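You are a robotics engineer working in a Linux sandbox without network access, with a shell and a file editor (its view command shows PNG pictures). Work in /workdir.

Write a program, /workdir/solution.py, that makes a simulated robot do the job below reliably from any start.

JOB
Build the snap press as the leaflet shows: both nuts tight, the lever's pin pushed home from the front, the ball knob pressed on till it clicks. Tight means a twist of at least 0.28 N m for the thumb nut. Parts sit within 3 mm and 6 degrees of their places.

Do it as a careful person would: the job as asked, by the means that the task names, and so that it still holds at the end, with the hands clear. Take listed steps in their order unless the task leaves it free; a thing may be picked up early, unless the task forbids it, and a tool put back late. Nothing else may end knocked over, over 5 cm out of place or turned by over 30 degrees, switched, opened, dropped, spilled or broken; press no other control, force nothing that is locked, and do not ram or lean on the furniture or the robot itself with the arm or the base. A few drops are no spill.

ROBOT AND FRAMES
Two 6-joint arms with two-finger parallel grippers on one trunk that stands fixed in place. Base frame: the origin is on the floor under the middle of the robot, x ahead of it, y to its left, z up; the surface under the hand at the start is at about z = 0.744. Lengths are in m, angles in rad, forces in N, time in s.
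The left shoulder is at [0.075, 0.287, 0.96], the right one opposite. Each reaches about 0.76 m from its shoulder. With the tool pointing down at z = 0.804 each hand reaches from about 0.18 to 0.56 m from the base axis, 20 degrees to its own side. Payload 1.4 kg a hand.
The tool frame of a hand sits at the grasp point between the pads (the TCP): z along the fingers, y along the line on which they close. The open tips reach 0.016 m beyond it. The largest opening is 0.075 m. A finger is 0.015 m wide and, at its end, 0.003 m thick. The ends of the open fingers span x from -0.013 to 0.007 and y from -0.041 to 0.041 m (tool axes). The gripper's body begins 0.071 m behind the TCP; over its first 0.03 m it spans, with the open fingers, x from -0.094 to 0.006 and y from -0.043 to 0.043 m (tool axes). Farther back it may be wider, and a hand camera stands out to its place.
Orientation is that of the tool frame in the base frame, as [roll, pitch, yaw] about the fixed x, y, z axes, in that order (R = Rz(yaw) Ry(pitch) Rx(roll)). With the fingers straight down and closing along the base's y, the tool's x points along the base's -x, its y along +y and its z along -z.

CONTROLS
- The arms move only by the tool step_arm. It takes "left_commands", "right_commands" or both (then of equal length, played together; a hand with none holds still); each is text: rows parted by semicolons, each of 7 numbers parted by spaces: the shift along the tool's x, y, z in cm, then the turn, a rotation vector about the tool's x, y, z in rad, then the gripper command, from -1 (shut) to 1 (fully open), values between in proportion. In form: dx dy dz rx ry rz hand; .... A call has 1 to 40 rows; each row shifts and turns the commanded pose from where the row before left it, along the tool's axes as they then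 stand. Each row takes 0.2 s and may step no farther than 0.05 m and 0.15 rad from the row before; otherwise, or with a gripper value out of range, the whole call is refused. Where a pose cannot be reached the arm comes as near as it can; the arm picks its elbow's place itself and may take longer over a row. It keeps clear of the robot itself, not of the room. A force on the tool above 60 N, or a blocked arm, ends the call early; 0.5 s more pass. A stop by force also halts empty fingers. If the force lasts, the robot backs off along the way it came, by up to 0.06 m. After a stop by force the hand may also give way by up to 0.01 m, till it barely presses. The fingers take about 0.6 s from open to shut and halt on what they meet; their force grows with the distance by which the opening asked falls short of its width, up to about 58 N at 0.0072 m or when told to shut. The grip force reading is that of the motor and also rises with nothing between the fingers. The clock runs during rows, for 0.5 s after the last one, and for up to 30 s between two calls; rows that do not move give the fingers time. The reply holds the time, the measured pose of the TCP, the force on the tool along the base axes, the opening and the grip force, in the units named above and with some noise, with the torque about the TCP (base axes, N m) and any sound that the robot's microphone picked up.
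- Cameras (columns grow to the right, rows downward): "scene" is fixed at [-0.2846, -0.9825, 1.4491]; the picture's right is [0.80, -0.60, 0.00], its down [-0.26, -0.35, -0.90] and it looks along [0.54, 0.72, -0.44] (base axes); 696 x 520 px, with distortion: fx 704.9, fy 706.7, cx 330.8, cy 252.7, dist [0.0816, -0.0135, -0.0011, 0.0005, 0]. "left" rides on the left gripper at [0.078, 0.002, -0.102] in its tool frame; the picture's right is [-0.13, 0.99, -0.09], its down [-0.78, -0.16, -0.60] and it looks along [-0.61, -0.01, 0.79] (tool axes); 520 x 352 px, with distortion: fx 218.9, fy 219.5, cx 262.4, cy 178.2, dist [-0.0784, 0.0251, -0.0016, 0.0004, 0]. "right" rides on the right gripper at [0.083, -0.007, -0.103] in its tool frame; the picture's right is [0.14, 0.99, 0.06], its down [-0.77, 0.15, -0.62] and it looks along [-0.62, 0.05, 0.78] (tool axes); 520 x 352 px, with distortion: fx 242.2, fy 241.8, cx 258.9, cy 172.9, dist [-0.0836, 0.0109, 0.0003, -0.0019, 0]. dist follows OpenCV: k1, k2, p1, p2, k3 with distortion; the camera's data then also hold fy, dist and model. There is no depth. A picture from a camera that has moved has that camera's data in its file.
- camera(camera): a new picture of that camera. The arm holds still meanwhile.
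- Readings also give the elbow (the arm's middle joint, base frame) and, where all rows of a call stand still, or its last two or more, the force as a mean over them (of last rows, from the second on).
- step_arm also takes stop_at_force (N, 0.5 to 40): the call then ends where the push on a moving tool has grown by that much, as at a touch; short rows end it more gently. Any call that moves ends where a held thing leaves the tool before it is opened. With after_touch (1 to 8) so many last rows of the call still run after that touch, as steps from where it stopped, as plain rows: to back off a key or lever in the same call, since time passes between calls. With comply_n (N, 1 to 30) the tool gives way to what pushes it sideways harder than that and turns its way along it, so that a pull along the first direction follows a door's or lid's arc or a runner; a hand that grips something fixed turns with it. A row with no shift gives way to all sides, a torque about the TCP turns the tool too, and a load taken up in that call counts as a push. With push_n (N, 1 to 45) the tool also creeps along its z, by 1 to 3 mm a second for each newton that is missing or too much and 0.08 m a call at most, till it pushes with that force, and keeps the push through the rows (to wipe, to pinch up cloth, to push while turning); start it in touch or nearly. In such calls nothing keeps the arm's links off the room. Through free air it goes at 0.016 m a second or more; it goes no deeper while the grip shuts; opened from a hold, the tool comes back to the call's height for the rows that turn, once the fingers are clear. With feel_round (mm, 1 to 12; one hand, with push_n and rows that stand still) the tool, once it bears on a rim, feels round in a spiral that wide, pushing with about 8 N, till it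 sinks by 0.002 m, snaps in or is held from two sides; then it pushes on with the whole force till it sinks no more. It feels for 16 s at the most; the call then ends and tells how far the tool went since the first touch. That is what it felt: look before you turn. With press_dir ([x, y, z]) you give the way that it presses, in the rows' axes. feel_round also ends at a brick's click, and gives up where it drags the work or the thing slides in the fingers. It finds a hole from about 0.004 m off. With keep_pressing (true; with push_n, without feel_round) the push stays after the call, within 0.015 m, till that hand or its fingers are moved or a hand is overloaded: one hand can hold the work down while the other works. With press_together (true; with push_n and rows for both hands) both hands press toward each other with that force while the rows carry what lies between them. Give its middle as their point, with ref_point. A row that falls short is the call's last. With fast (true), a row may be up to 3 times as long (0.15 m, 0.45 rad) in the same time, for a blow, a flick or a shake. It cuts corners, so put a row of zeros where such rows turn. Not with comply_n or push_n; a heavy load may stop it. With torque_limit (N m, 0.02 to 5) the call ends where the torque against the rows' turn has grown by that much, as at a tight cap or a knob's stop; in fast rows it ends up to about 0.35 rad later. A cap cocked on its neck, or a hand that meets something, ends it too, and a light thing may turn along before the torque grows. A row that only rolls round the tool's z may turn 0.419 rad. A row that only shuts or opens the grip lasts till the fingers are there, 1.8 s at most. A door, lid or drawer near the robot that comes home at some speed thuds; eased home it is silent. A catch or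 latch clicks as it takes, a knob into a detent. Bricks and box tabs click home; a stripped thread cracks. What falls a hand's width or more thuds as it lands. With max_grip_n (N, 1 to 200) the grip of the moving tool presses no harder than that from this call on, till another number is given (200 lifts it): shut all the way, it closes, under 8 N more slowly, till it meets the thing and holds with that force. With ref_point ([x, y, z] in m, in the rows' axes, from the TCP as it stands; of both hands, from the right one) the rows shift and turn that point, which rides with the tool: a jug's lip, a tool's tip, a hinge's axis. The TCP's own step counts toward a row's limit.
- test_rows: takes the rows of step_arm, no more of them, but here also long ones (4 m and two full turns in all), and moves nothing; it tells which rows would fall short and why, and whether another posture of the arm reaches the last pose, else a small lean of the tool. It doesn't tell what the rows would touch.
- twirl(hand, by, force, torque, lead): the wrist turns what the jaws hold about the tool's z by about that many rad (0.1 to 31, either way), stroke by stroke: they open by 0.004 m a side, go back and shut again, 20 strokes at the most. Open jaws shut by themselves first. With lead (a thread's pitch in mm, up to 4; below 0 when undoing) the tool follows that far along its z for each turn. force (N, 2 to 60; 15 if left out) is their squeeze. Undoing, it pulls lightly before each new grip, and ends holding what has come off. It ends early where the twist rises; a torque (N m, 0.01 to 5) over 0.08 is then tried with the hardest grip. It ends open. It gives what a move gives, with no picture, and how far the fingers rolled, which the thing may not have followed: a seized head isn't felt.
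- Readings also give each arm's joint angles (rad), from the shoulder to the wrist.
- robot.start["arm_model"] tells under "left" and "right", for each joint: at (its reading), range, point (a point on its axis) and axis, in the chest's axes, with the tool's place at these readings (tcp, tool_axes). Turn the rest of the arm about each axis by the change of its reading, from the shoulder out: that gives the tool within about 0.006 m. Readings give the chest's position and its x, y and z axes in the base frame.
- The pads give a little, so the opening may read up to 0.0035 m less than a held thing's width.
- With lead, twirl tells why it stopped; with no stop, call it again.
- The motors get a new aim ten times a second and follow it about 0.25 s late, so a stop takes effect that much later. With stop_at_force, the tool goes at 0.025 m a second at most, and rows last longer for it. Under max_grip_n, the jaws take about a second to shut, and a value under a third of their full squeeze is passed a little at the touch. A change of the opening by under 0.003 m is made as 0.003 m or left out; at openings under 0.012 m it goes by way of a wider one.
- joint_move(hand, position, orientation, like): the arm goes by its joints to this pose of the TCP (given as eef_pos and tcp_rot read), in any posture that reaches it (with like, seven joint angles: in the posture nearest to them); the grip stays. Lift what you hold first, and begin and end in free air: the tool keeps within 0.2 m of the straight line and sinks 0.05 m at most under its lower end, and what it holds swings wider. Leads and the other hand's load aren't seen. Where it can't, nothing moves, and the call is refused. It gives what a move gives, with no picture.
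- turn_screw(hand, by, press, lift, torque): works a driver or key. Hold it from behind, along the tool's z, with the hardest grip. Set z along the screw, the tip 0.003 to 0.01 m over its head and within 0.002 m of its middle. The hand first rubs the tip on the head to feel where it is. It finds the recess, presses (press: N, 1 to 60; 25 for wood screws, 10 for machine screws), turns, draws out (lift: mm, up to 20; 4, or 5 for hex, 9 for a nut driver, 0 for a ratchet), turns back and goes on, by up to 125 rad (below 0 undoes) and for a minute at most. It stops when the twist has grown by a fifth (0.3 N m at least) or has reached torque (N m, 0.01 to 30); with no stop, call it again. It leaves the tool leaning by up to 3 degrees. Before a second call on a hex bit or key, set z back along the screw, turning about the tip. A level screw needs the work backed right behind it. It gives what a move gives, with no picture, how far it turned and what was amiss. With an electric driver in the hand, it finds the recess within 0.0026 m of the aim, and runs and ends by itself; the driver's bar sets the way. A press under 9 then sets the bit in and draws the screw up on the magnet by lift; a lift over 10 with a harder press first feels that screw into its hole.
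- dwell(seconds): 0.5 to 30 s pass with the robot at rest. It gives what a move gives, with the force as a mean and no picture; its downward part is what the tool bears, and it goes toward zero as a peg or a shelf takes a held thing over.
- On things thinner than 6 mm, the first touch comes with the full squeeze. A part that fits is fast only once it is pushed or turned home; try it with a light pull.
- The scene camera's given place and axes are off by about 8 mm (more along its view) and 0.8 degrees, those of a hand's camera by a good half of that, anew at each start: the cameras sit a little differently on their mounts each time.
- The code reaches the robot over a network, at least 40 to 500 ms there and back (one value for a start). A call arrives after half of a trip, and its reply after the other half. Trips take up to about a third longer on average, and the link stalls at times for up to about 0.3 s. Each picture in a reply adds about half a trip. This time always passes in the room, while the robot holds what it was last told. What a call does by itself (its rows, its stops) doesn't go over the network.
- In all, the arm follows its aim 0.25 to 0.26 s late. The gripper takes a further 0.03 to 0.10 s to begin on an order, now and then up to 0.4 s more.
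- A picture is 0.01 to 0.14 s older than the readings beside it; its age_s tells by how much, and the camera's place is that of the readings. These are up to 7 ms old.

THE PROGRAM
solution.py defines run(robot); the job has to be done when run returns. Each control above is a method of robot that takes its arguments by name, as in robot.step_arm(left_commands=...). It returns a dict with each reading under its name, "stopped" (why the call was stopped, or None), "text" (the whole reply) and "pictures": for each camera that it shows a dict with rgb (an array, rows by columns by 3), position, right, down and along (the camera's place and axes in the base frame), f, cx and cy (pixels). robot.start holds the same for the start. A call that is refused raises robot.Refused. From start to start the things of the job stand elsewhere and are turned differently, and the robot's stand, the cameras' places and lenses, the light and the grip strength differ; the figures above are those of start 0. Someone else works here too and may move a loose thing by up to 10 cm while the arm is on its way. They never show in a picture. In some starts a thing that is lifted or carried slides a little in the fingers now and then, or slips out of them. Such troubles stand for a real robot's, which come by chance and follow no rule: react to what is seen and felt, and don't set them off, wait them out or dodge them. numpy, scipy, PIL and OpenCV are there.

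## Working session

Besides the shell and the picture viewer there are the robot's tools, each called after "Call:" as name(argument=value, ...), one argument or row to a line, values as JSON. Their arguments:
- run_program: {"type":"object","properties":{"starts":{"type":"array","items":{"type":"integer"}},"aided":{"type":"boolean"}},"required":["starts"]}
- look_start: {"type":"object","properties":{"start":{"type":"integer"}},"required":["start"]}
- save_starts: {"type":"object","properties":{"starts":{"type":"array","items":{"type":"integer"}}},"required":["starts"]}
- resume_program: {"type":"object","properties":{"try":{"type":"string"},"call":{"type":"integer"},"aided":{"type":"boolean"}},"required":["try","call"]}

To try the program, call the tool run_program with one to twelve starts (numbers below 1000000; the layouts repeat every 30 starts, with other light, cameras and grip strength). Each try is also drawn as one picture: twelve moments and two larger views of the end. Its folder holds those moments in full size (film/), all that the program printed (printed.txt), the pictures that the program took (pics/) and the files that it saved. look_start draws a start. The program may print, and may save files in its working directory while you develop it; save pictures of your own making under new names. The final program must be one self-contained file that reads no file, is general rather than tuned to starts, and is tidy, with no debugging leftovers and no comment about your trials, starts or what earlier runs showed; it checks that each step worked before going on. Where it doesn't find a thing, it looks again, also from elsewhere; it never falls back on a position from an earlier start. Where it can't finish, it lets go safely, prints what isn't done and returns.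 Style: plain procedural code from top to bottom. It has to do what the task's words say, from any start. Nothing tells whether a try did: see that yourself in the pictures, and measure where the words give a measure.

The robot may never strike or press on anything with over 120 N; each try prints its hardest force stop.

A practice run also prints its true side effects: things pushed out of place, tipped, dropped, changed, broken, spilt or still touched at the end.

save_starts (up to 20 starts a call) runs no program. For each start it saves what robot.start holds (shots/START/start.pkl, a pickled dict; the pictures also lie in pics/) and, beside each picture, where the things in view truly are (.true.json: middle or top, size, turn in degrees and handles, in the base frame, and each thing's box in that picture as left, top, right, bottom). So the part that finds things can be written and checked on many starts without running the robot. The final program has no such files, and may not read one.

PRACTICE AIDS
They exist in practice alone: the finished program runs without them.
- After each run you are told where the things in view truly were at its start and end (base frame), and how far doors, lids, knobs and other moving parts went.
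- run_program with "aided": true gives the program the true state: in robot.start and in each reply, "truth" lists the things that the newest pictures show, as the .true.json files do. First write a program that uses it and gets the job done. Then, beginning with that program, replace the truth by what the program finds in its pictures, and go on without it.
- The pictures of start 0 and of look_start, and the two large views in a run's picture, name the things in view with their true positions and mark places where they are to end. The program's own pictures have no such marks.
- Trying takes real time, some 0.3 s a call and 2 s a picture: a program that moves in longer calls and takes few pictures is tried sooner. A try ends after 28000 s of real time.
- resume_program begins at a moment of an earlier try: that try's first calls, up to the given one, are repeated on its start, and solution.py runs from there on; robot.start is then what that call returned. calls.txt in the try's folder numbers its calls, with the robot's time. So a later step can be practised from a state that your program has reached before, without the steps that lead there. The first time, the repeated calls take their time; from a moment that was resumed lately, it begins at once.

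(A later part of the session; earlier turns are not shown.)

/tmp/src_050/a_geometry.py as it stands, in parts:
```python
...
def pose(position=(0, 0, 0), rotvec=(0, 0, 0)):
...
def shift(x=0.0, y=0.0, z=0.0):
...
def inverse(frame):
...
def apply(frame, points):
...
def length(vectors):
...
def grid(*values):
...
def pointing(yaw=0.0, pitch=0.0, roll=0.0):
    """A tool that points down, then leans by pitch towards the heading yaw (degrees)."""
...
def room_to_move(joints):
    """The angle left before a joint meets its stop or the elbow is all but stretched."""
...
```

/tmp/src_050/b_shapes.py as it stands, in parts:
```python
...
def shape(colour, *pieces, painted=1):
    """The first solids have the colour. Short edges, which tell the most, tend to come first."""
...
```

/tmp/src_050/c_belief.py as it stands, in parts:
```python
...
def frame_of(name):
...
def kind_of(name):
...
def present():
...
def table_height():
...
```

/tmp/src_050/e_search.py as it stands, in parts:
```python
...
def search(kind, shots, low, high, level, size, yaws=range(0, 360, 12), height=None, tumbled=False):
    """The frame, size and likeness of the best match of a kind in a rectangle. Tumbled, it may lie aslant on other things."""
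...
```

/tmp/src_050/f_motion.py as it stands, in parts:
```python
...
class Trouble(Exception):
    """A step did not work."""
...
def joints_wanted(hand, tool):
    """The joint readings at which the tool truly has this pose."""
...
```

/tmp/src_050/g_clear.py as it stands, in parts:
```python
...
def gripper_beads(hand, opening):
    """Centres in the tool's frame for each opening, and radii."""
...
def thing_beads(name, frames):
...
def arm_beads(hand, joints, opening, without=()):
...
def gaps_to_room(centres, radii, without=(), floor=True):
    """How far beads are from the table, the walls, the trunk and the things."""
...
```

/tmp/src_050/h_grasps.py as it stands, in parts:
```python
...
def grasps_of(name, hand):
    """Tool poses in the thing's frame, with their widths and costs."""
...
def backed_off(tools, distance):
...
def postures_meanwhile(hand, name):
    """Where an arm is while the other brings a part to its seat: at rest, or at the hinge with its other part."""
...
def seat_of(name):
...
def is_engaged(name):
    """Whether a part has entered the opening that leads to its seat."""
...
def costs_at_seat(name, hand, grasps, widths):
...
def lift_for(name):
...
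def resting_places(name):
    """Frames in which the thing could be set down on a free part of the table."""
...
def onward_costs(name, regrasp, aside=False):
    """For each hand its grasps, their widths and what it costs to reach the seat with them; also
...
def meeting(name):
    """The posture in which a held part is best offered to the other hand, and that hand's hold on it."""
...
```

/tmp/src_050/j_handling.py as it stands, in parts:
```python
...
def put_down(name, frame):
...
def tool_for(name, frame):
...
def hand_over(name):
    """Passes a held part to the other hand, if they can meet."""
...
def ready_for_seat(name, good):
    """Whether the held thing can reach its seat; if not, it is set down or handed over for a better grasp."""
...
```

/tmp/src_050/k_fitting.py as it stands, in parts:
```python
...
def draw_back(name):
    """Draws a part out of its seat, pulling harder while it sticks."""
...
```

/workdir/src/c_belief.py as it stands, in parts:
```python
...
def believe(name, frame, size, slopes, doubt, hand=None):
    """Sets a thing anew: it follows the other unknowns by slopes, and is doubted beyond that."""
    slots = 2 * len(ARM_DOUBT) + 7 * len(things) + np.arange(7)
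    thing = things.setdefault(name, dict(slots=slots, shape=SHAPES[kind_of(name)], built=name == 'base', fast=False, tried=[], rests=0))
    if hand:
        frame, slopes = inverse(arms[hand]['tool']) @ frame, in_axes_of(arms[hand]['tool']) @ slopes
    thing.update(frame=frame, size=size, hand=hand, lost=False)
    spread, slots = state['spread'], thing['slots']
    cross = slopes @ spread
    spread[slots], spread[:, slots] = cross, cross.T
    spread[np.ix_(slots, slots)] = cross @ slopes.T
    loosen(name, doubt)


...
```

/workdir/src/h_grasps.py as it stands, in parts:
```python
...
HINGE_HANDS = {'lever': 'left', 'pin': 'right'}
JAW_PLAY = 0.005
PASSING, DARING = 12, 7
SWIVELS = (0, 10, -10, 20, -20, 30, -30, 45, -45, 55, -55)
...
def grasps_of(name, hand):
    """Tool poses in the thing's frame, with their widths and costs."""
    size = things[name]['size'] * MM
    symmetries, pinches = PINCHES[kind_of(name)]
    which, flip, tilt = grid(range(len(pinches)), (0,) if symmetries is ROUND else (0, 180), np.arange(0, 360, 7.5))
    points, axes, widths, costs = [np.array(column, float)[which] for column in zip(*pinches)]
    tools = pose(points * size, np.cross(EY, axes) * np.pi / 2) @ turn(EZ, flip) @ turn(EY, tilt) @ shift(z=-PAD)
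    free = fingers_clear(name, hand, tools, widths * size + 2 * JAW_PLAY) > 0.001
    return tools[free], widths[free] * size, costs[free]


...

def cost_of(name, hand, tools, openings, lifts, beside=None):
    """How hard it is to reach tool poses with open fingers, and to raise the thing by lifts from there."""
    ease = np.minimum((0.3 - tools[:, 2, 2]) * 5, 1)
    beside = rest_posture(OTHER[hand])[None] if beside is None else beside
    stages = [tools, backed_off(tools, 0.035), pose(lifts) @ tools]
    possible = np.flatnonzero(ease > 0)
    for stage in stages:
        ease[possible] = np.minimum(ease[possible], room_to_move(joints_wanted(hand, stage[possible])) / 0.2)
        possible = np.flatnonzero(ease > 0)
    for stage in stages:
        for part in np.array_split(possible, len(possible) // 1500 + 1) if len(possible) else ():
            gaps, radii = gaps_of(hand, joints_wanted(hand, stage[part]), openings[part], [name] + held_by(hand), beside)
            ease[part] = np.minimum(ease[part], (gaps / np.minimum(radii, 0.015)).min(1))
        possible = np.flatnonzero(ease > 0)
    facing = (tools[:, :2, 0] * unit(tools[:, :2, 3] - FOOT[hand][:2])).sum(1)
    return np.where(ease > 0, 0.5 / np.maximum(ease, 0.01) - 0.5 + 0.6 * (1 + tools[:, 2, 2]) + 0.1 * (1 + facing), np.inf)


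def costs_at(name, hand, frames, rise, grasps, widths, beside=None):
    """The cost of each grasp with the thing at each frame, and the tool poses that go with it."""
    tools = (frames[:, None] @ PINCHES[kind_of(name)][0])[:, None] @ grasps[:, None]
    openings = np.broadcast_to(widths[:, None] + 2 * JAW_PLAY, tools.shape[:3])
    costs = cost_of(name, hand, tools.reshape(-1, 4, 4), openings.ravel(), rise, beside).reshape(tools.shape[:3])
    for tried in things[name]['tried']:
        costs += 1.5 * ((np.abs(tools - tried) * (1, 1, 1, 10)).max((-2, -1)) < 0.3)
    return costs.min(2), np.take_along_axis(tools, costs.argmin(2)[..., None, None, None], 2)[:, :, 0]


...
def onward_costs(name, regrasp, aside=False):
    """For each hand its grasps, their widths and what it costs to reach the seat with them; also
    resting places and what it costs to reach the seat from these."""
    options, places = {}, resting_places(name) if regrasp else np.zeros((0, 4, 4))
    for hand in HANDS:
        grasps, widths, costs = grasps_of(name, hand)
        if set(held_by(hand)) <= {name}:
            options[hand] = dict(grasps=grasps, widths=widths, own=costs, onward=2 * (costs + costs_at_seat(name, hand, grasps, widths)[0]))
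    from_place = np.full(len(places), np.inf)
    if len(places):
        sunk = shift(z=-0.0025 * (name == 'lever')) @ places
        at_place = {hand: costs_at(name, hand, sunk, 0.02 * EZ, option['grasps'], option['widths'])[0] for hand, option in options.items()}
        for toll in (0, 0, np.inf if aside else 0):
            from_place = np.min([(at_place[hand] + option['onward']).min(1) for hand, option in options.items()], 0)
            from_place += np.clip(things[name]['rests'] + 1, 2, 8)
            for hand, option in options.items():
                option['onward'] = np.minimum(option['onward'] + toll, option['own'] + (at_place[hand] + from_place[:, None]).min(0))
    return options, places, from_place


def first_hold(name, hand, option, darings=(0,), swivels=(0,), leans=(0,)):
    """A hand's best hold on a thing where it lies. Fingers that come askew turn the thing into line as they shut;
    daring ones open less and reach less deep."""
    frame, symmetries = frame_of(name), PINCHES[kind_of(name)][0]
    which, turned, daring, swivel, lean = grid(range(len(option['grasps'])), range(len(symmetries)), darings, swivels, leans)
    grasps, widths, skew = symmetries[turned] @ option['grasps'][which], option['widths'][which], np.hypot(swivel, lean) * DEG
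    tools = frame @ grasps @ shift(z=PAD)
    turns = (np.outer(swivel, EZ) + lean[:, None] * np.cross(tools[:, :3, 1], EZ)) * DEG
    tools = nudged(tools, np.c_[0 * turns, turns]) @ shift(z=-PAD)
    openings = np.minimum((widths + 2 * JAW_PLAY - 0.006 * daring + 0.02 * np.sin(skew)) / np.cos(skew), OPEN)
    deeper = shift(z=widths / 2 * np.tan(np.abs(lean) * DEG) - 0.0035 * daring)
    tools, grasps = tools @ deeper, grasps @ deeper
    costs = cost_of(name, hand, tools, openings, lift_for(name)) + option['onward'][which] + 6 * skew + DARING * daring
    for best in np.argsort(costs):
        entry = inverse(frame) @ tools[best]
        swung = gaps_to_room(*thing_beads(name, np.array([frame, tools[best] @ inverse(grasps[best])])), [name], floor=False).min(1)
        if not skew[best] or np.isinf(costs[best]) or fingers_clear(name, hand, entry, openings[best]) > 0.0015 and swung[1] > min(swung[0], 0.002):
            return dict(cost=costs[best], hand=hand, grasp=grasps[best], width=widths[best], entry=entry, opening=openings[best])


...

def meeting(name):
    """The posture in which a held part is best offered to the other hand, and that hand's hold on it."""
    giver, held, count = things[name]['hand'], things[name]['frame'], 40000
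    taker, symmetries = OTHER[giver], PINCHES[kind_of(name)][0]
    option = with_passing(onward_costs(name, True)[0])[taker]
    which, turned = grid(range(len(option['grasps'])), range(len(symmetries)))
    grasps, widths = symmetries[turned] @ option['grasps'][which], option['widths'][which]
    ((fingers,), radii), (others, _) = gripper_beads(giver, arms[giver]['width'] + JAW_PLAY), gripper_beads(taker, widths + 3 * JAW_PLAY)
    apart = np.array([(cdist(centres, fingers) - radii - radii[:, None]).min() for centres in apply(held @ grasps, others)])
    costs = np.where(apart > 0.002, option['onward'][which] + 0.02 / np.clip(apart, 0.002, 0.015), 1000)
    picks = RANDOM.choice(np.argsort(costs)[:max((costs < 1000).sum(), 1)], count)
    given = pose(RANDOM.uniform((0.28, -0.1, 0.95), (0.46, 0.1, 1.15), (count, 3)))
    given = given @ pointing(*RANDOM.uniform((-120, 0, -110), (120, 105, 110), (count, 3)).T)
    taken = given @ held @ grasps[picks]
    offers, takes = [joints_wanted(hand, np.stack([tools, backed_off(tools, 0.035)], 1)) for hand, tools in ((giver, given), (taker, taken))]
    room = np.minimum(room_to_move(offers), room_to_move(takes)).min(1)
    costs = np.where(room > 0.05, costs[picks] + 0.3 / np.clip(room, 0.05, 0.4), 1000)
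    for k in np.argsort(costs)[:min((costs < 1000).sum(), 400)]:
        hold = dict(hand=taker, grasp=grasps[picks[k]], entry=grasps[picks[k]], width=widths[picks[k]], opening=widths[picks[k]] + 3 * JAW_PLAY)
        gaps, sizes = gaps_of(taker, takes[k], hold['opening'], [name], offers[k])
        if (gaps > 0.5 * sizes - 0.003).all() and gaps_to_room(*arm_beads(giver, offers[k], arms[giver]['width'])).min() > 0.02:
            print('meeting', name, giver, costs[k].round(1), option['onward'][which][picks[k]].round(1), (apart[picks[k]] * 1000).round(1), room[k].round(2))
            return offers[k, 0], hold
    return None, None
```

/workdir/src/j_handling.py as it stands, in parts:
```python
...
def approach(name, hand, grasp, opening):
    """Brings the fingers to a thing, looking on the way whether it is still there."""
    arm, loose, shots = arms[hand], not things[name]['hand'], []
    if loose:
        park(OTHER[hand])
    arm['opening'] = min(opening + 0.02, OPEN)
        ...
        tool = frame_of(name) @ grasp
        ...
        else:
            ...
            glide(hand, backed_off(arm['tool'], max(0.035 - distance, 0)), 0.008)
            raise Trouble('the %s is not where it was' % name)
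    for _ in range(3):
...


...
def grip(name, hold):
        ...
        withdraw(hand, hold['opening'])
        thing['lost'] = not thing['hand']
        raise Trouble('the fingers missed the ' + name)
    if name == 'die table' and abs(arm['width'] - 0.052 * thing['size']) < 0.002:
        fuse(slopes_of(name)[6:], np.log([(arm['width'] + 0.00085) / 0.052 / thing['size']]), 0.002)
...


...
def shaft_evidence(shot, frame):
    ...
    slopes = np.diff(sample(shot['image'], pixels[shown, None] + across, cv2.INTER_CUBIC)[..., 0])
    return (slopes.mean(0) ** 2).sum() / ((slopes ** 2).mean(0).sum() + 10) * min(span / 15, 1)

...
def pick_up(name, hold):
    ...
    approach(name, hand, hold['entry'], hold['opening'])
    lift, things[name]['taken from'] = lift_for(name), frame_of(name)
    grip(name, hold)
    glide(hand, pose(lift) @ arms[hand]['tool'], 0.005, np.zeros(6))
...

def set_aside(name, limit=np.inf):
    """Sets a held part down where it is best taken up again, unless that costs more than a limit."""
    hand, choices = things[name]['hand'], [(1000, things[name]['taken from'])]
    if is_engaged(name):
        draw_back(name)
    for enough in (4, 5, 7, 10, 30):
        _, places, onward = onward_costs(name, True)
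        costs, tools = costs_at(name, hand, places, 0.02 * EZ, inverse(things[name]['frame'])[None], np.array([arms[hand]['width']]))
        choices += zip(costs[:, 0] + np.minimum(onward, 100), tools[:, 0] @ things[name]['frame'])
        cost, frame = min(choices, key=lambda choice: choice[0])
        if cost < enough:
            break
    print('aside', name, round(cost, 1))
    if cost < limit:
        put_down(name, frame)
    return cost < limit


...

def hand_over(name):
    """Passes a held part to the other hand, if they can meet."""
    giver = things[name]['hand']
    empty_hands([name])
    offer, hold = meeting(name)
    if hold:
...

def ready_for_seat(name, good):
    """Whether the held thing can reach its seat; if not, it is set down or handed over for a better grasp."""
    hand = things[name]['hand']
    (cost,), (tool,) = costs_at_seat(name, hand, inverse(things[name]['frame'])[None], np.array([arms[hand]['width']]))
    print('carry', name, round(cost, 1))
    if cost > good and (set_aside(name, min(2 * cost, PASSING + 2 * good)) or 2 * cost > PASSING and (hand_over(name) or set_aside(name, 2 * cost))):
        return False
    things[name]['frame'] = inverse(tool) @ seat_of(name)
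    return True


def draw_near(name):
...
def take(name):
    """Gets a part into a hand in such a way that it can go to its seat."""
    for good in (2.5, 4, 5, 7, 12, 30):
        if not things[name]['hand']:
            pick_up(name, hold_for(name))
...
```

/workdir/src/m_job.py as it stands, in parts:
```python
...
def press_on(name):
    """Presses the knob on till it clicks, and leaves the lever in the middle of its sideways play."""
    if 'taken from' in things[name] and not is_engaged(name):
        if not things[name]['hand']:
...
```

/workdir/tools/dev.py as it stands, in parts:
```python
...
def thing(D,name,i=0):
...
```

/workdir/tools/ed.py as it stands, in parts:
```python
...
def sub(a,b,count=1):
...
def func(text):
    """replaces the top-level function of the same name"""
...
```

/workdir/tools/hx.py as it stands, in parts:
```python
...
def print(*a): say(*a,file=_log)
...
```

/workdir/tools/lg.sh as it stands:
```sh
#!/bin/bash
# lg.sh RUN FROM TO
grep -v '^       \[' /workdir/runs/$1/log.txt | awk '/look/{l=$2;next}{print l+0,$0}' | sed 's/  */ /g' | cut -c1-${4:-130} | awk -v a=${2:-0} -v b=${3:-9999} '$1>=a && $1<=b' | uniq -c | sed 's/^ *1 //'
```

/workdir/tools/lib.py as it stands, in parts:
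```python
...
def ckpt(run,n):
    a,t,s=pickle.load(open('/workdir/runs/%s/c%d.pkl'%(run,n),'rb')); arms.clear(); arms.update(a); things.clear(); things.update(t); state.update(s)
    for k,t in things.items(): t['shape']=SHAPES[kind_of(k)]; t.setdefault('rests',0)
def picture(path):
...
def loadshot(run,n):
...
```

```bash
cd /workdir/tools; cat why.py | head -30; grep -H "^carry fence\|^pick fence" ../runs/0[45]*/log.txt | grep -v 050_start92 | awk -F'[/: ]' '{print $3,$5,($5=="pick"?$8:$7)}' | awk '{a[$1]=a[$1]" "substr($2,1,1)$3} END{for(k in a) print k a[k]}' | sort | sed 's/_start/:/' | tr '\n' ';'
```

```text
from top import *
import collections
def put(h,q): arms[h]['joints']=q; correct(np.zeros(len(state['spread'])))
def upto(i,name):
    load(i)
    for h in HANDS: put(h,PARKED[h]); arms[h]['opening']=0
    for n in list(SEATS)[:list(SEATS).index(name)-(name=='pin')]: things[n]['frame']=seat_of(n)
def blocker(hand,q,op,name):
    c,r=arm_beads(hand,q[None],np.array([op]),[name]); g=gaps_of(hand,q[None],np.array([op]),[name],PARKED[OTHER[hand]][None])[0][0]; k=g.argmin()
    who=[n for n in present() if n!=name and gaps_to_room(c,r,[name,n])[0,k]>g[k]+1e-6]
    if gaps_to_room(c,r,[name])[0,k]>g[k]+1e-6: who=['arm']
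    nf=2*len(FINGER_BEADS); part='finger' if k<nf else 'palm' if k<nf+len(PALM_BEADS) else 'cam' if k<nf+len(PALM_BEADS)+5 else 'wrist' if k<nf+len(PALM_BEADS)+9 else 'fore'
    return g[k],(who or ['room'])[0]+'/'+part
def why(name,hand,frame,lift):
    G,W,C=grasps_of(name,hand); T=((frame@PINCHES[kind_of(name)][0])[None]@G[:,None]); W=np.broadcast_to(W[:,None],T.shape[:2]).ravel(); T=T.reshape(-1,4,4)
    st=[T,backed_off(T,.035),pose(lift)@T]; Q=np.array([joints_wanted(hand,s) for s in st]); room=room_to_move(Q).min(0); room[T[:,2,2]>.3]=-9
    ok=np.flatnonzero(room>0)
    if not len(ok): return 'no reach %.2f %s'%(room.max(),Q[0,room.argmax()].round(1))
    g=np.array([gaps_of(hand,q[ok],W[ok]+.01,[name],PARKED[OTHER[hand]][None])[0].min(1) for q in Q]); o=np.argsort(-g.min(0))[:25]
    B=[blocker(hand,Q[g[:,k].argmin(),ok[k]],W[ok[k]]+.01,name) for k in o]
    d={}
    for a,b in B: d.setdefault(b,round(float(a*1000),1))
    free=ok[g.min(0)>0]
    return '%d reach %d free(grasps %s) %s'%(len(ok),len(free),sorted(set((free//len(PINCHES[kind_of(name)][0])).tolist()))[:12],d)
def both(i,n):
    upto(i,n); print(i,n,frame_of(n)[:3,3])
    for h in HANDS: print('  ',h,'pick',why(n,h,frame_of(n),lift_for(n))); print('        seat',why(n,h,seat_of(n),seat_of(n)[:3,2]*(SEATS[n][2][0]+10)*MM))
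040:30 p1.7 c0.5;040:35 p3.0 p3.0 p3.0 c9.6 p1.4 c0.9;040:37 p3.2 c0.6;040:39 p4.5 cinf p0.9 c0.5;040:40 p5.0 cinf p5.2 c2.1 p19.1 p19.3 cinf cinf cinf cinf cinf cinf cinf cinf cinf cinf cinf cinf cinf cinf cinf cinf cinf cinf cinf cinf cinf cinf cinf cinf cinf cinf cinf cinf cinf cinf cinf cinf cinf cinf cinf cinf cinf cinf cinf cinf;040:43 p5.7 cinf p1.1 p1.1 c2.6 p1.1 cinf p1.2 c1.5;040:44 p3.3 cinf p1.2 c1.2;040:45 p4.1 cinf p1.3 c0.6;040:46 p1.2 c0.7;040:50 p3.1 c1.5;040:53 p1.3 c0.6;041:30 p1.9 c0.6;041:37 p2.9 p4.8 c0.4;041:40 p4.8 c3.8 p4.8 c1.6;041:48 p3.8 c0.8;041:49 p2.6 cinf p1.4 c0.7;041:52 p3.6 c0.4;041:54 p3.7 cinf p1.1 c0.5;041:56 p4.1 p7.3 cinf p1.8 c30.8 p2.1 c0.6;041:57 p1.5 c2.1;041:58 p2.0 c0.4;041:64 p2.5 c0.7;041:66 p1.0 cinf p3.7 cinf p1.0 c0.5;043:63 p1.7 c0.5;043:65 p2.8 c2.0;043:67 p3.8 cinf p1.0 c0.5;043:68 p1.0 cinf p0.9 c0.5;043:69 p4.6 cinf p1.0 c0.7;043:70 p5.8 c49.7 p5.6 cinf p5.9 c2.9;043:71 p1.1 c1.6;043:72 p3.0 cinf p1.0 cinf p0.9 c0.4;043:73 p5.6 cinf p1.3 cinf p1.4 c0.8;043:74 p3.3 cinf p1.4 c0.5;043:75 p3.7 cinf p1.0 cinf p0.9 c0.6;043:79 p2.4 c0.6;045:100 p7.3 c6.6 p7.4 c8.6 p7.0 cinf p7.7 c19.3 p7.7 c6.6;045:103 p6.2 cinf p1.1 c0.6;045:105 p3.7 cinf p1.0 c0.6;045:109 p2.5 cinf p13.8 cinf cinf p1.2 c0.8;045:76 p1.2 c0.5;045:77 p3.0 c1.8;045:78 p2.5 cinf p1.0 c1.2;045:80 p2.8 cinf p1.1 c0.6;045:81 p2.2 cinf p1.1 c1.3;045:82 p4.1 c4.3 p2.1 cinf p2.2 c0.9;045:83 p1.3 c1.5;045:98 p1.1 cinf p0.9 c0.4;050:84 p4.1 cinf p1.4 p1.1 c2.6 p1.4 c0.8;050:85 p4.1 cinf p1.9 c1.0;050:86 p4.0 p3.7 cinf p1.4 c0.7;050:87 p1.5 c0.5;050:88 p2.3 c0.5;050:89 p3.1 c1.0;050:91 p3.8 cinf p0.8 c0.5;050:93 p2.0 c0.7;050:94 p3.1 cinf p4.4 c4.2 p2.7 c2.7;050:95 p1.4 p3.0 cinf p1.5 cinf p1.8 c0.5;050:96 p1.2 cinf p1.0 c0.9;
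```

```bash
cd /workdir/tools; cat > seatwhy.py <<'E'
from lib import *
def blocker(hand,q,op,name):
    c,r=arm_beads(hand,q[None],np.array([op]),[name]); g=gaps_to_room(c,r,[name])[0]; k=(g/np.minimum(r,.015)).argmin()
    who=[n for n in present() if n!=name and gaps_to_room(c,r,[name,n])[0,k]>g[k]+1e-6]
    nf=2*len(FINGER_BEADS); part='finger' if k<nf else 'palm' if k<nf+len(PALM_BEADS) else 'cam' if k<nf+len(PALM_BEADS)+5 else 'wrist' if k<nf+len(PALM_BEADS)+9 else 'fore'
    return '%.1f %s/%s'%(g[k]*1000,(who or ['room'])[0],part),g[k]/min(r[k],.015)
def seatwhy(name,hand,n=8,frame=None,lift=None):
    frame=seat_of(name) if frame is None else frame; lift=frame[:3,2]*(SEATS[name][2][0]+10)*MM if lift is None else lift
    G,W,C=grasps_of(name,hand); T=((frame@PINCHES[kind_of(name)][0])[None]@G[:,None]); W=np.broadcast_to(W[:,None],T.shape[:2]).ravel(); T=T.reshape(-1,4,4)
    Q=np.array([joints_wanted(hand,s) for s in (T,backed_off(T,.035),pose(lift)@T)]); room=room_to_move(Q).min(0); room[T[:,2,2]>.3]=-9
    ok=np.flatnonzero(room>-.12); out=[]
    if not len(ok): return
    e=np.array([(lambda g,r:(g/np.minimum(r,.015)).min(1))(gaps_to_room(*arm_beads(hand,q[ok],W[ok]+.01,[name]),[name]),arm_beads(hand,q[:1],W[:1],[name])[1]) for q in Q])
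    for k in np.argsort(-np.minimum(e.min(0),room[ok]/.2))[:2*n:2]:
        i=ok[k]; L=inverse(frame)@T[i]@shift(z=PAD)
        print('  ',hand[0],'at',(L[:3,3]*1000).round(),'z',L[:3,2].round(2),'x',L[:3,0].round(1),'room %.2f'%room[i],Q[0,i].round(2),blocker(hand,Q[e[:,k].argmin(),i],W[i]+.01,name)[0])
E
python - <<'E'
from seatwhy import *
import re
for run in ('050_start92','045_start100','050_start94','050_start91'):
    c=int(re.search(r'CHECKPOINT (\d+) 2 ',open('/workdir/runs/%s/log.txt'%run).read())[1]); ckpt(run,c)
    print(run,seat_of('fence')[:3,3],(apply(inverse(frame_of('base')),frame_of('leaflet 1')[None,:3,3])[0]*1000).round())
    seatwhy('fence','left',7 if '92' in run else 2); seatwhy('fence','right',2)
print(STRETCHED)
E
```

```text
050_start92 [0.557 0.034 0.759] [118.  -3.   0.]
   l at [  0. -32.  23.] z [ 0.   -0.71 -0.71] x [-0.   0.7 -0.7] room 0.10 [-0.39  1.21 -0.78  0.85 -0.68  1.03] 0.8 base/palm
   l at [  0. -16.  23.] z [ 0.   -0.61 -0.79] x [-0.   0.8 -0.6] room 0.01 [-0.4   1.26 -0.92  1.02 -0.56  1.06] 2.9 base/palm
   l at [ 0. 32. 23.] z [ 0.   -0.61 -0.79] x [ 0.  -0.8  0.6] room 0.22 [-0.19  1.19 -0.57  0.89 -0.61 -1.82] -2.9 base/finger
   l at [ 0. 32. 23.] z [ 0.   -0.79 -0.61] x [ 0.  -0.6  0.8] room 0.25 [-0.14  1.25 -0.52  0.75 -0.87 -1.81] -0.7 die table/finger
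   l at [ 0. -0. 23.] z [ 0.   -0.61 -0.79] x [-0.   0.8 -0.6] room 0.06 [-0.37  1.22 -0.84  0.99 -0.57  1.09] -3.8 base/palm
   l at [ 0. 32. 23.] z [ 0.   -0.71 -0.71] x [ 0.  -0.7  0.7] room 0.24 [-0.16  1.21 -0.54  0.82 -0.74 -1.81] -3.2 base/finger
   l at [ 0. 32. 23.] z [ 0.   -0.87 -0.5 ] x [-0.   0.5 -0.9] room 0.27 [-0.21  1.11 -0.46  0.66 -0.98  1.16] -3.3 base/finger
   r at [  0. -32.  23.] z [ 0.    0.61 -0.79] x [0.  0.8 0.6] room 0.09 [ 0.33  1.18 -0.56  0.72  0.62  1.97] -2.8 base/finger
   r at [ 0. 16. 23.] z [-0.    0.71 -0.71] x [ 0.  -0.7 -0.7] room 0.02 [ 0.49  1.28 -0.92  0.77  0.68 -0.93] -5.6 base/palm
045_start100 [ 0.555 -0.     0.757] [108. -13.   0.]
   l at [ -0. -30.  21.] z [-0.   -0.71 -0.71] x [ 0.   0.7 -0.7] room -0.03 [-0.44  1.33 -1.01  0.87 -0.73  1.13] -0.2 base/palm
   l at [-0. 30. 21.] z [ 0.   -0.61 -0.79] x [ 0.  -0.8  0.6] room 0.16 [-0.25  1.26 -0.71  0.85 -0.65 -1.73] -4.5 base/finger
   r at [-0. 15. 21.] z [-0.    0.61 -0.79] x [ 0.  -0.8 -0.6] room 0.03 [ 0.45  1.25 -0.9   0.82  0.6  -1.01] 0.4 die table/finger
   r at [-0. 30. 21.] z [-0.    0.71 -0.71] x [ 0.  -0.7 -0.7] room 0.13 [ 0.44  1.2  -0.73  0.62  0.71 -0.96] -0.2 base/palm
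050_start94 [ 0.544 -0.04   0.751] [101.  -2.   0.]
   l at [  0. -15.  22.] z [ 0.   -0.71 -0.71] x [-0.   0.7 -0.7] room -0.02 [-0.5   1.33 -0.99  0.77 -0.71  0.99] -4.2 base/palm
   l at [-0. 31. 22.] z [-0.   -0.71 -0.71] x [-0.  -0.7  0.7] room 0.15 [-0.31  1.28 -0.63  0.63 -0.76 -1.91] -3.4 base/finger
   r at [ 0. 15. 22.] z [ 0.    0.5  -0.87] x [-0.  -0.9 -0.5] room 0.11 [ 0.44  1.18 -0.76  0.83  0.45 -0.98] 0.7 die table/finger
   r at [ 0. 31. 22.] z [ 0.    0.61 -0.79] x [-0.  -0.8 -0.6] room 0.18 [ 0.43  1.13 -0.63  0.67  0.56 -0.95] 0.6 die table/finger
050_start91 [0.533 0.143 0.75 ] [106.   1.  -0.]
   l at [-0. 16. 23.] z [-0.   -0.26 -0.97] x [ 0.   1.  -0.3] room 0.27 [-0.29  0.99 -0.45  0.88 -0.24  1.16] 10.8 base/palm
   l at [ 0.  0. 23.] z [ 0.   -0.38 -0.92] x [-0.   0.9 -0.4] room 0.30 [-0.28  0.97 -0.39  0.79 -0.37  1.16] 9.8 base/palm
   r at [  0. -32.  23.] z [ 0.    0.71 -0.71] x [0.  0.7 0.7] room -0.01 [ 0.49  1.47 -1.03  0.72  0.7   2.07] -3.1 base/finger
   r at [  0. -32.  23.] z [ 0.    0.87 -0.5 ] x [-0.  -0.5 -0.9] room 0.08 [ 0.53  1.34 -0.87  0.42  0.9  -0.85] -3.2 base/finger
-1.3306253189347235
```

```bash
cd /workdir/tools; grep -n "'fence'" -A1 ../src/b_shapes.py | head -4; grep -n "taken from" ../src/*.py | cut -c1-160; grep -n "def pointing" -A5 ../src/*.py; python - <<'E'
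from ed import *
sub("fast=False, tried=[], rests=0))","fast=False,\n                                         tried=[], missed=[], rests=0, slack=0, handled=False))")
sub("JAW_PLAY = 0.005\n","COLLAR = np.array([0, 135.5, 0])\nJAW_PLAY = 0.005\n")
sub("""    return tools[free], widths[free] * size, costs[free]
""","""    if name == 'lever':
        # The fingers must not shut on the collar, which is wider than the bar.
        centres, radii = gripper_beads(hand, widths * size)
        free &= (widths > 16) | ((length(apply(tools, centres) - COLLAR * size) - radii).min(1) > 0.0125)
    return tools[free], widths[free] * size, costs[free]
""")
sub('''def cost_of(name, hand, tools, openings, lifts, beside=None):
    """How hard it is to reach tool poses with open fingers, and to raise the thing by lifts from there."""''',
'''def cost_of(name, hand, tools, openings, lifts, beside=None, slack=0):
    """How hard it is to reach tool poses with open fingers, and to raise the thing by lifts from there.
    The beads are larger than the arm; slack gives up some of that margin."""''')
sub("(gaps / np.minimum(radii, 0.015)).min(1))\n","(gaps / np.minimum(radii, 0.015)).min(1) + slack)\n")
sub("room_to_move(joints_wanted(hand, stage[possible])) / 0.2)","room_to_move(joints_wanted(hand, stage[possible])) / 0.2 + slack / 2)")
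sub('''def costs_at(name, hand, frames, rise, grasps, widths, beside=None):''','''def repeat_costs(tools, failed):
    return sum(1.5 * ((np.abs(tools - tool) * (1, 1, 1, 10)).max((-2, -1)) < 0.3) for tool in failed)


def costs_at(name, hand, frames, rise, grasps, widths, beside=None, slack=0):''')
sub("""openings.ravel(), rise, beside).reshape(tools.shape[:3])
    for tried in things[name]['tried']:
        costs += 1.5 * ((np.abs(tools - tried) * (1, 1, 1, 10)).max((-2, -1)) < 0.3)
""","""openings.ravel(), rise, beside, slack).reshape(tools.shape[:3])
    costs += repeat_costs(tools, things[name]['tried'])
""")
func('''def costs_at_seat(name, hand, grasps, widths, slack):
    seat, rise = seat_of(name), (SEATS[name][2][0] + (20 if name == 'pin' else 10)) * MM
    costs, tools = costs_at(name, hand, seat[None], seat[:3, 2] * rise, grasps, widths, postures_meanwhile(OTHER[hand], name), slack)
    return costs[0] + (0 if HINGE_HANDS.get(name, hand) == hand else np.inf), tools[0]


def slack_for(name):
    """Next to none, unless even the best grasp is cramped at the seat."""
    lowest = min(costs_at_seat(name, hand, *grasps_of(name, hand)[:2], 0)[0].min() for hand in HANDS)
    return min(lowest / 12, 0.25)
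''')
sub("""            options[hand] = dict(grasps=grasps, widths=widths, own=costs, onward=2 * (costs + costs_at_seat(name, hand, grasps, widths)[0]))
""","""            at_seat = costs_at_seat(name, hand, grasps, widths, things[name]['slack'])[0]
            options[hand] = dict(grasps=grasps, widths=widths, own=costs, onward=2 * (costs + at_seat))
""")
sub("""+ 6 * skew + DARING * daring
""","""+ 6 * skew + DARING * daring
    costs += repeat_costs(tools, things[name]['missed'])
""")
sub("""        thing['lost'] = not thing['hand']
        raise Trouble('the fingers missed""","""        thing['lost'] = not thing['hand']
        thing['missed'].append(frame_of(name) @ hold['entry'])
        raise Trouble('the fingers missed""")
func('''def ready_for_seat(name, good):
    """Whether the held thing can reach its seat; if not, it is set down or handed over for a better grasp."""
    hand, grasp = things[name]['hand'], inverse(things[name]['frame'])
    (cost,), (tool,) = costs_at_seat(name, hand, grasp[None], np.array([arms[hand]['width']]), 1.6 * things[name]['slack'])
    print('carry', name, round(cost, 1), round(things[name]['slack'], 2))
    if cost > good and (set_aside(name, min(2 * cost, PASSING + 2 * good))
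                        or 2 * cost > PASSING and (hand_over(name, 2 * cost - PASSING / 2) or set_aside(name, 2 * cost))):
        return False
    things[name]['frame'] = inverse(tool) @ seat_of(name)
    return True
''')
sub('''    """Gets a part into a hand in such a way that it can go to its seat."""
''','''    """Gets a part into a hand in such a way that it can go to its seat."""
    things[name]['slack'] = slack_for(name)
''')
sub('''def hand_over(name):
    """Passes a held part to the other hand, if they can meet."""''','''def hand_over(name, limit):
    """Passes a held part to the other hand, if they can meet and it costs less than a limit."""''')
sub("offer, hold = meeting(name)","offer, hold = meeting(name, min(limit, 1000))")
sub("def meeting(name):","def meeting(name, limit):")
sub("for k in np.argsort(costs)[:min((costs < 1000).sum(), 400)]:","for k in np.argsort(costs)[:min((costs < limit).sum(), 400)]:")
sub("""the pin has this frame; from 0 to 1.\"\"\"""","""the pin has this frame; 0 where it does not show.\"\"\"""")
sub("return (slopes.mean(0) ** 2).sum() / ((slopes ** 2).mean(0).sum() + 10) * min(span / 15, 1)","return ((slopes.mean(0) ** 2).sum() / ((slopes ** 2).mean(0).sum() + 10) - 0.35) * min(span / 15, 1)")
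sub("""    lift, things[name]['taken from'] = lift_for(name), frame_of(name)
""","""    lift, things[name]['handled'] = lift_for(name), True
""")
sub("if 'taken from' in things[name] and not","if things[name]['handled'] and not")
sub('def set_aside(name, limit=np.inf):','''def lowered_as_held(name, places):
    """For a part that cannot be stood up as it is held: the frame in which it comes nearest to the table at one of these places."""
    hand, opening = things[name]['hand'], arms[things[name]['hand']]['width'] + 2 * JAW_PLAY
    which, yaws, pitches = grid(range(len(places)), (-60, -30, 0, 30, 60), (0, 20, 40))
    tools = pointing(yaws, pitches)
    part, (centres, radii) = thing_beads(name, tools @ things[name]['frame'])[0], gripper_beads(hand, opening)
    lowest = np.minimum(part[..., 2].min(1), (apply(tools, centres)[..., 2] - 2 * np.minimum(radii, 0.015)).min(1) - 0.002)
    spots = thing_beads(name, places[which])[0].mean(1) - part.mean(1)
    tools = shift(*spots.T[:2], table_height() - lowest) @ tools
    costs = cost_of(name, hand, tools, np.full(len(tools), opening), 0.02 * EZ) + 50 * (part[..., 2].mean(1) - lowest)
    costs -= 100 * gaps_to_room(*thing_beads(name, tools @ things[name]['frame']), [name], floor=False).min(1)
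    if np.isinf(costs).all():
        raise Trouble('there is no room for the ' + name)
    return tools[costs.argmin()] @ things[name]['frame']


def set_aside(name, limit=np.inf):''')
func('''def set_aside(name, limit=np.inf):
    """Sets a held part down where it is best taken up again, unless that costs more than a limit."""
    hand, choices = things[name]['hand'], [(1000, None)]
    if is_engaged(name):
        draw_back(name)
    for enough in (4, 5, 7, 10, 30):
        _, places, onward = onward_costs(name, True)
        costs, tools = costs_at(name, hand, places, 0.02 * EZ, inverse(things[name]['frame'])[None], np.array([arms[hand]['width']]))
        choices += zip(costs[:, 0] + np.minimum(onward, 100), tools[:, 0] @ things[name]['frame'])
        cost, frame = min(choices, key=lambda choice: choice[0])
        if cost < enough:
            break
    print('aside', name, round(cost, 1))
    if cost < limit:
        put_down(name, lowered_as_held(name, places) if frame is None else frame)
    return cost < limit
''')
E
sed -i "s/t.setdefault('rests',0)/[t.setdefault(*kv) for kv in dict(rests=0,missed=[],slack=0,handled=False).items()]/" lib.py hx.py
python - <<'E'
from seatwhy import *
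import re
for run in ('050_start92','045_start100','050_start94','043_start70','040_start40'):
    c=int(re.search(r'CHECKPOINT (\d+) 2 ',open('/workdir/runs/%s/log.txt'%run).read())[1]); ckpt(run,c)
    t=time.time(); s=things['fence']['slack']=slack_for('fence'); print(run,round(s,2),round(time.time()-t,1),[np.sort(costs_at_seat('fence',h,*grasps_of('fence',h)[:2],s)[0])[:10:2].round(1) for h in HANDS])
s=loadshot('050_start89',719); places=resting_places('pin'); t=time.time(); F=lowered_as_held('pin',places); print(F.round(3),time.time()-t,table_height(),tool_for('pin',F)[:3,2])
s=loadshot('050_start89',946); places=resting_places('lever'); F=lowered_as_held('lever',places); print(F.round(3)); F=lowered_as_held('pin',resting_places('pin')); print(F.round(3))
E
```

```text
102:    'fence': shape('yellow', box((-8, 8), (-42, 42), (0, 27)), bore(3.3, (0, 27), (0, 28, 0)), bore(3.3, (0, 27), (0, -28, 0))),
103-    'spring': shape('red', rod(10.2, (0, 50)), bore(7.7, (0, 50))),
../src/j_handling.py:144:    lift, things[name]['taken from'] = lift_for(name), frame_of(name)
../src/j_handling.py:178:    hand, choices = things[name]['hand'], [(1000, things[name]['taken from'])]
../src/m_job.py:114:    if 'taken from' in things[name] and not is_engaged(name):
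../src/a_geometry.py:90:def pointing(yaw=0.0, pitch=0.0, roll=0.0):
../src/a_geometry.py-91-    """A tool that points down, then leans by pitch towards the heading yaw (degrees)."""
../src/a_geometry.py-92-    return turn(EZ, yaw) @ turn(EY, 180 - np.asarray(pitch)) @ turn(EZ, roll)
../src/a_geometry.py-93-
../src/a_geometry.py-94-
../src/a_geometry.py-95-# ---------------------------------------------------------------- the arms
050_start92 0.25 0.1 [array([ 1.4,  2.7, 43.4,  inf,  inf]), array([34.7,  inf,  inf,  inf,  inf])]
045_start100 0.25 0.1 [array([inf, inf, inf, inf, inf]), array([1.6, 1.9, inf, inf, inf])]
050_start94 0.09 0.1 [array([inf, inf, inf, inf, inf]), array([0.8, 1. , 1. , 1. , 1.3])]
043_start70 0.21 0.1 [array([inf, inf, inf, inf, inf]), array([1.3, 2. , inf, inf, inf])]
040_start40 0.18 0.1 [array([37.2,  inf,  inf,  inf,  inf]), array([1.1, 2.4, inf, inf, inf])]
[[-0.626 -0.648  0.434  0.234]
 [ 0.648 -0.123  0.751 -0.041]
 [-0.434  0.751  0.497  0.747]
 [ 0.     0.     0.     1.   ]] 0.04056715965270996 0.7340877747083701 [-0.  0. -1.]
[[ 0.259  0.966  0.     0.23 ]
 [ 0.     0.    -1.     0.332]
 [-0.966  0.259 -0.     0.741]
 [ 0.     0.     0.     1.   ]]
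[[-0.19   0.33  -0.925  0.423]
 [-0.866 -0.5   -0.    -0.27 ]
 [-0.462  0.801  0.381  0.744]
 [ 0.     0.     0.     1.   ]]
```

```bash
cd /workdir/tools; python - <<'E'
from ed import *
sub("""        costs, tools = costs_at(name, hand, places, 0.02 * EZ, inverse(things[name]['frame'])[None], np.array([arms[hand]['width']]))
        choices += zip(costs[:, 0] + np.minimum(onward, 100), tools[:, 0] @ things[name]['frame'])
""","""        # If the fingertips meet the table first, the part is let go just above it.
        for height, toll in ((0, 0), (0.003, 1)):
            costs, tools = costs_at(name, hand, shift(z=height) @ places, 0.02 * EZ, inverse(held)[None], np.array([arms[hand]['width']]))
            choices += zip(costs[:, 0] + toll + np.minimum(onward, 100), shift(z=-height) @ tools[:, 0] @ held)
""")
sub("hand, choices = things[name]['hand'], [(1000, None)]","hand, held, choices = things[name]['hand'], things[name]['frame'], [(1000, None)]")
E
python - <<'E'
import lib
from lib import *
import glob
lib.put_down=lambda *a:None
for f in sorted(glob.glob('/workdir/runs/0[45]*/log.txt')):
    run=f.split('/')[-2]; last=None; seen=set()
    for l in open(f):
        if '   look' in l: last=int(l.split()[1])
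        if l.startswith('aside') and l.split()[-1]=='1000':
            name=' '.join(l.split()[1:-1])
            if name in seen: continue
            seen.add(name)
            try: loadshot(run,last)
            except Exception: continue
            if things[name]['hand'] and not is_engaged(name): print(run[:3],run[9:],last,'tilt %.0f'%(np.arccos(-things[name]['frame'][2,2])/DEG),end=' '); set_aside(name,500)
E
```

```text
040 40 244 tilt 121 aside fence 1000
040 50 702 tilt 8 aside pin 1000
041 48 363 tilt 15 aside head 3.5
041 58 830 tilt 1 aside knob 3.9
041 64 1324 tilt 24 aside lever 5.7
043 68 885 tilt 24 aside pin 1000
043 70 97 tilt 22 aside lower die 1000
043 70 1272 tilt 36 aside pin 1000
043 73 369 tilt 90 aside lever 101.6
043 74 914 tilt 7 aside lever 1000
043 74 1002 tilt 7 aside pin 1000
043 75 943 tilt 32 aside pin 1000
043 79 765 tilt 6 aside pin 1000
045 103 1938 tilt 19 aside pin 1000
045 105 736 tilt 30 aside lever 5.2
045 76 845 tilt 45 aside pin 5.8
045 77 1004 tilt 38 aside knob 3.1
045 82 796 tilt 8 aside pin 1000
045 83 1109 tilt 39 aside pin 1000
045 98 981 tilt 5 aside pin 1000
050 84 447 tilt 26 aside guide bar 1000
050 86 389 tilt 37 aside ram 1000
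050 87 723 tilt 90 aside lever 1000
050 89 719 tilt 60 aside pin 4.2
050 92 192 tilt 143 aside fence 1000
050 94 1032 tilt 22 aside knob 3.1
```

```bash
cd /workdir; for s in 84 85 86 87 88 91 94 95 96; do echo "== $s" $(tools/lg.sh 050_start$s | grep -E 'Trying|shaft|guided|meeting|stopped|reach|reversed|entered .* [3-6]$|draw|bore' | sed 's/Trying again: the //; s/stopped in row.*hand): /STOP /; s/; the commanded.*//; s/ is not where it was/ moved/' | cut -c1-60 | tr '\n' ';'); done; tools/lg.sh 050_start89 946 9999 200 | grep -i 'force' | head -4
```

```text
== 84 171 fence moved;426 guide bar does not go in;447 guide bar does not go in;971 shaft 0 0.65 0.58 34;976 guided [0.6 1.9];
== 85 27 draw die table -0.5 [-12. 41. -79.] [-52. 25. 0.];482 [530] STOP the held thing left the tool;870 shaft 0 3.22 2.49 -11;875 guided [1.2 1.3];
== 86 152 fence moved;389 meeting ram right 8.5 2.8 4.0 0.56;861 shaft -115 1.11 1.6 -115;869 pin has turned in the fingers;905 shaft 0 1.12 0.4 -11;910 guided [1.1 0.8];
== 87 379 entered head 3;707 meeting lever left 15.4 13.4 15.1 0.56;723 meeting lever right 30.1 28.0 17.2 0.51;741 meeting lever left 15.4 13.4 22.3 0.47;758 meeting lever right 30.1 28.0 19.3 0.57;775 meeting lever left 15.4 13.4 24.3 0.43;792 meeting lever right 30.1 28.0 19.0 0.53;811 lever does not come to hand;811 meeting lever left 15.4 13.4 17.7 0.48;830 meeting lever right 30.1 28.0 18.2 0.58;848 meeting lever left 15.4 13.4 18.5 0.53;866 meeting lever right 30.1 28.0 20.6 0.47;883 meeting lever left 15.4 13.1 13.5 0.64;902 meeting lever right 30.3 28.0 13.2 0.41;919 lever does not come to hand;919 meeting lever left 15.3 13.1 13.7 0.65;936 meeting lever right 30.3 28.2 25.0 0.42;954 meeting lever left 15.2 13.1 23.9 0.62;971 meeting lever right 30.3 28.2 20.2 0.51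;988 meeting lever left 15.2 13.1 17.6 0.53;1005 meeting lever right 7.8 2.7 5.4 0.21;1025 lever does not come to hand;1065 [1066] right hand out of reach, approached as far as th;1072 shaft 0 3.5 1.71 -111;1077 guided [1.1 1. ];
== 88 786 shaft 0 0.99 0.67 14;791 guided [0.6 1. ];
== 91 151 draw fence -0.3 [-18. 59. 46.] [-34. -10. 0.];176 draw fence -1.1 [ 12. 39. -74.] [-50. -23. 0.];540 [598] STOP the held thing left the tool;888 shaft 0 1.05 0.92 -102;893 guided [1.2 2.9];
== 94 27 draw die table -2.3 [-11. 59. 36.] [-78. -18. 0.];181 [182] STOP the held thing left the tool;181 fence slipped out;339 spring 2 does not go home;727 [825] STOP the held thing left the tool;871 [872] STOP the held thing left the tool;871 lever slipped out;945 shaft 0 3.28 1.39 -11;950 guided [0.9 2.8];1008 [1009] STOP the held thing left the tool;1008 knob slipped out;1032 bore 1.3 137.0 0.71;1032 meeting knob left 3.9 1.0 9.2 0.43;
== 95 148 fence moved;776 shaft 0 3.55 1.78 -11;781 guided [1.3 0.5];
== 96 399 head moved;560 [573] STOP the held thing left the tool;587 nut 2 moved;794 fingers missed the lever;812 fingers missed the lever;832 fingers missed the lever;851 fingers missed the lever;870 fingers missed the lever;888 fingers missed the lever;896 reversed 125;906 fingers missed the lever;925 fingers missed the lever;986 shaft 0 3.24 2.01 11;991 guided [1.2 1.1];
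946 [967] stopped in row 4 (right hand): the force on the tool passed its limit at 68 N (the readings are from after the stop); the commanded pose is now the measured one hardest press of base, trunk 
946 [968] stopped in row 6 (right hand): the force on the tool passed its limit at 65 N (the readings are from after the stop); the commanded pose is now the measured one hardest press of base, trunk 
946 [984] stopped in row 5 (right hand): the force on the tool passed its limit at 67 N (the readings are from after the stop); the commanded pose is now the measured one hardest press of base, trunk 
```

```bash
cd /workdir; grep -n "def best_apart" -A12 src/a_geometry.py; tools/lg.sh 050_start84 385 520 | grep -v find_near | head -30; awk '/look/{l=$2;next}{print l,$0}' runs/050_start84/log.txt | sed 's/  */ /g' | awk '$1>=405 && $1<=426' | cut -c1-110 | tail -42; tools/lg.sh 050_start96 886 950 | grep -v find_near
```

```text
81:def best_apart(merit, marks, count):
82-    """The best entries whose marks lie at least 1 apart."""
83-    merit, chosen = merit.copy(), []
84-    while len(chosen) < count and merit.max() > -1:
85-        chosen.append(merit.argmax())
86-        merit[length(marks - marks[chosen[-1]]) < 1] = -1
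87-    return chosen
88-
89-
90-def pointing(yaw=0.0, pitch=0.0, roll=0.0):
91-    """A tool that points down, then leans by pitch towards the heading yaw (degrees)."""
92-    return turn(EZ, yaw) @ turn(EY, 180 - np.asarray(pitch)) @ turn(EZ, roll)
93-
426 Trying again: the guide bar does not go in
426 carry guide bar 1.7
447 Trying again: the guide bar does not go in
447 carry guide bar 3.2
447 aside guide bar 1000
471 entered guide bar 1
492 confirm guide bar [0.7 0.8] [-0.3 0.2 0.4 -0.1 -0.4 0.2]
492 DONE guide bar [-0.3 0.2 0.4 -0.1 -0.4 0.2]
492 CHECKPOINT 492 6 ram t=784
492 pick ram right 0.3 skew 0
501 grip ram right w 11.7 10.7 s 0.978 [0.4 0. 0.3]
505 carry ram 0.1
514 entered ram 1
415 [-3. 0. 38.2] None [21.2 -8.3 45. ] [ -2. -10.6 0.2] [ 6.4 0. -3. ]
415 [-3. 0. 38.2] None [21.3 -8.4 45. ] [ -2. -10.6 0.2] [ 4.5 0.8 -3.2]
415 [-3. 0. 38.2] None [21.3 -8.5 44.7] [ -2. -10.6 0.2] [ 4.8 0.1 -2.6]
415 [-3. 0. 38.2] None [21.4 -8.4 46. ] [ -1.9 -10.4 0.2] [ 5.6 -0.4 -2.7]
415 [-3. 0. 38.2] None [21.3 -8.7 45.6] [ -1.9 -10.4 0.2] [ 7.6 -1.8 0.5]
415 [-3. 0. 38.2] None [21.2 -8.8 43.8] [ -2. -10.6 0.2] [ 7.2 -1.4 -0.7]
415 [-3. 0. 33.2] [ 0. 0. -2.5] [21.1 -9. 41.8] [ -2. -10.7 0.3] [ 6.6 -0.2 -0.3]
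415 [21.1 -9. 42.2] [0. 0. 0.] [ 9.1 -17.1 42.6] [-0.4 6.6 -0.1] [-2.6 1.1 -1.6]
415 [ 3. -0. 40.2] None [ 12.7 -11.4 39.5] [-1.8 2.4 -0.1] [ 5.5 -0.9 -1.5]
426 [ 3. -0. 38.2] None [18.7 -9.6 37.5] [-1.7 1.3 0.5] [ 6.8 -2.3 -2.3]
426 [ 3. -0. 38.2] None [17.1 -8.8 40.8] [-1.5 2. 0.4] [ 2.4 -0.1 -2.5]
426 [ 3. -0. 38.2] None [17.5 -8.3 39.6] [-1.8 1.5 0.3] [ 3.1 -0.7 -3.7]
426 [ 3. -0. 38.2] None [16.9 -7.5 40.7] [-1.4 1.9 0.2] [ 2.8 0.8 -1.6]
426 [ 3. -0. 38.2] None [16.7 -7.3 38.4] [-1.4 1.8 0.2] [ 4.2 -0.3 -2. ]
426 [ 3. -0. 38.2] None [16.4 -7.2 39.4] [-1.3 2. 0.2] [ 4.7 0.1 -0.8]
426 [ 3. -0. 33.2] [-0. 0. -2.5] [16.8 -6.8 36.6] [-1.3 1.8 0.2] [ 4.3 -1.3 3.5]
426 [ 2. 3.4 33.2] [-0.45 0. -2.5 ] [17.9 -6.4 37. ] [-1.5 1.1 0.2] [ 4.4 -1.2 -0.4]
426 [ 1. 6.6 33.2] [-0.9 0. -2.5] [18. -1.8 36.7] [-1.6 1. 0.3] [ 6.2 -2.4 1.9]
426 [ 0. 7.5 33.2] [-1.35 0. -2.5 ] [18.2 -1.7 37.5] [-1.8 0.4 0.2] [ 4. -1.7 -2.4]
426 [-1. 8.3 33.2] [-1.8 0. -2.5] [18.1 -1. 37.3] [-1.6 0.5 0.2] [ 5.6 -1.5 0.3]
426 [-2. 8.8 33.2] [-2.25 0. -2.5 ] [18.1 -0.9 37.1] [-1.8 0.2 0.2] [ 7.6 -2.6 3.5]
426 [-3. 9.3 33.2] [-2.7 0. -2.5] [17.9 -0.5 36.8] [-1.7 0.2 0.1] [ 7.6 -3. 2. ]
426 [-4. 9.5 33.2] [-3.15 0. -2.5 ] [19.6 2.2 37.1] [-1.7 -0.3 0.4] [ 8.7 -1.9 0.5]
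426 [-5. 8.4 33.2] [-3.6 0. -2.5] [19.3 2.3 36.6] [-1.6 -0.3 0.2] [ 5.5 0.7 -0.6]
426 [19.3 2.3 80. ] [0. 0. 1.] [ 8.8 -6.1 83.5] [-0.5 1.6 -0.6] [-2.5 0.3 -2.1]
426 Trying again: the guide bar does not go in
426 carry guide bar 1.7
888 grip lever left w 9.9 12.3 s 0.986 [-0.5 -0.4 0.5]
888 Trying again: the fingers missed the lever
896 reversed 125
896 confirm lever [0.86 0.73] [-107. 202.8 -138.3 2.5 -1.7 177.8]
898 confirm lever [0.79] [-107.3 202.4 -139.7 1.7 -1.3 177.8]
898 pick lever left 5.4 skew 0
906 grip lever left w 9.9 12.3 s 0.987 [ 0.2 -0.7 -0.4]
906 Trying again: the fingers missed the lever
914 confirm lever [0.77 0.63] [-107.8 202.2 -139. 1. -0.3 177.4]
916 confirm lever [0.8] [-106.8 202. -140.2 1.1 -0.2 177.3]
916 pick lever left 5.1 skew 0
925 grip lever left w 9.9 12.3 s 0.987 [ 0.1 -1. 0.9]
925 Trying again: the fingers missed the lever
933 confirm lever [0.85 0.61] [-107.1 203. -139.6 0.5 -0.4 177.4]
935 confirm lever [0.75] [-107.5 202.1 -140.3 0.5 0.1 177.1]
935 pick lever left 5.0 skew 0
943 grip lever left w 9.9 9.6 s 0.987 [ 0.2 -1.7 -2.4]
947 carry lever 1.3
```

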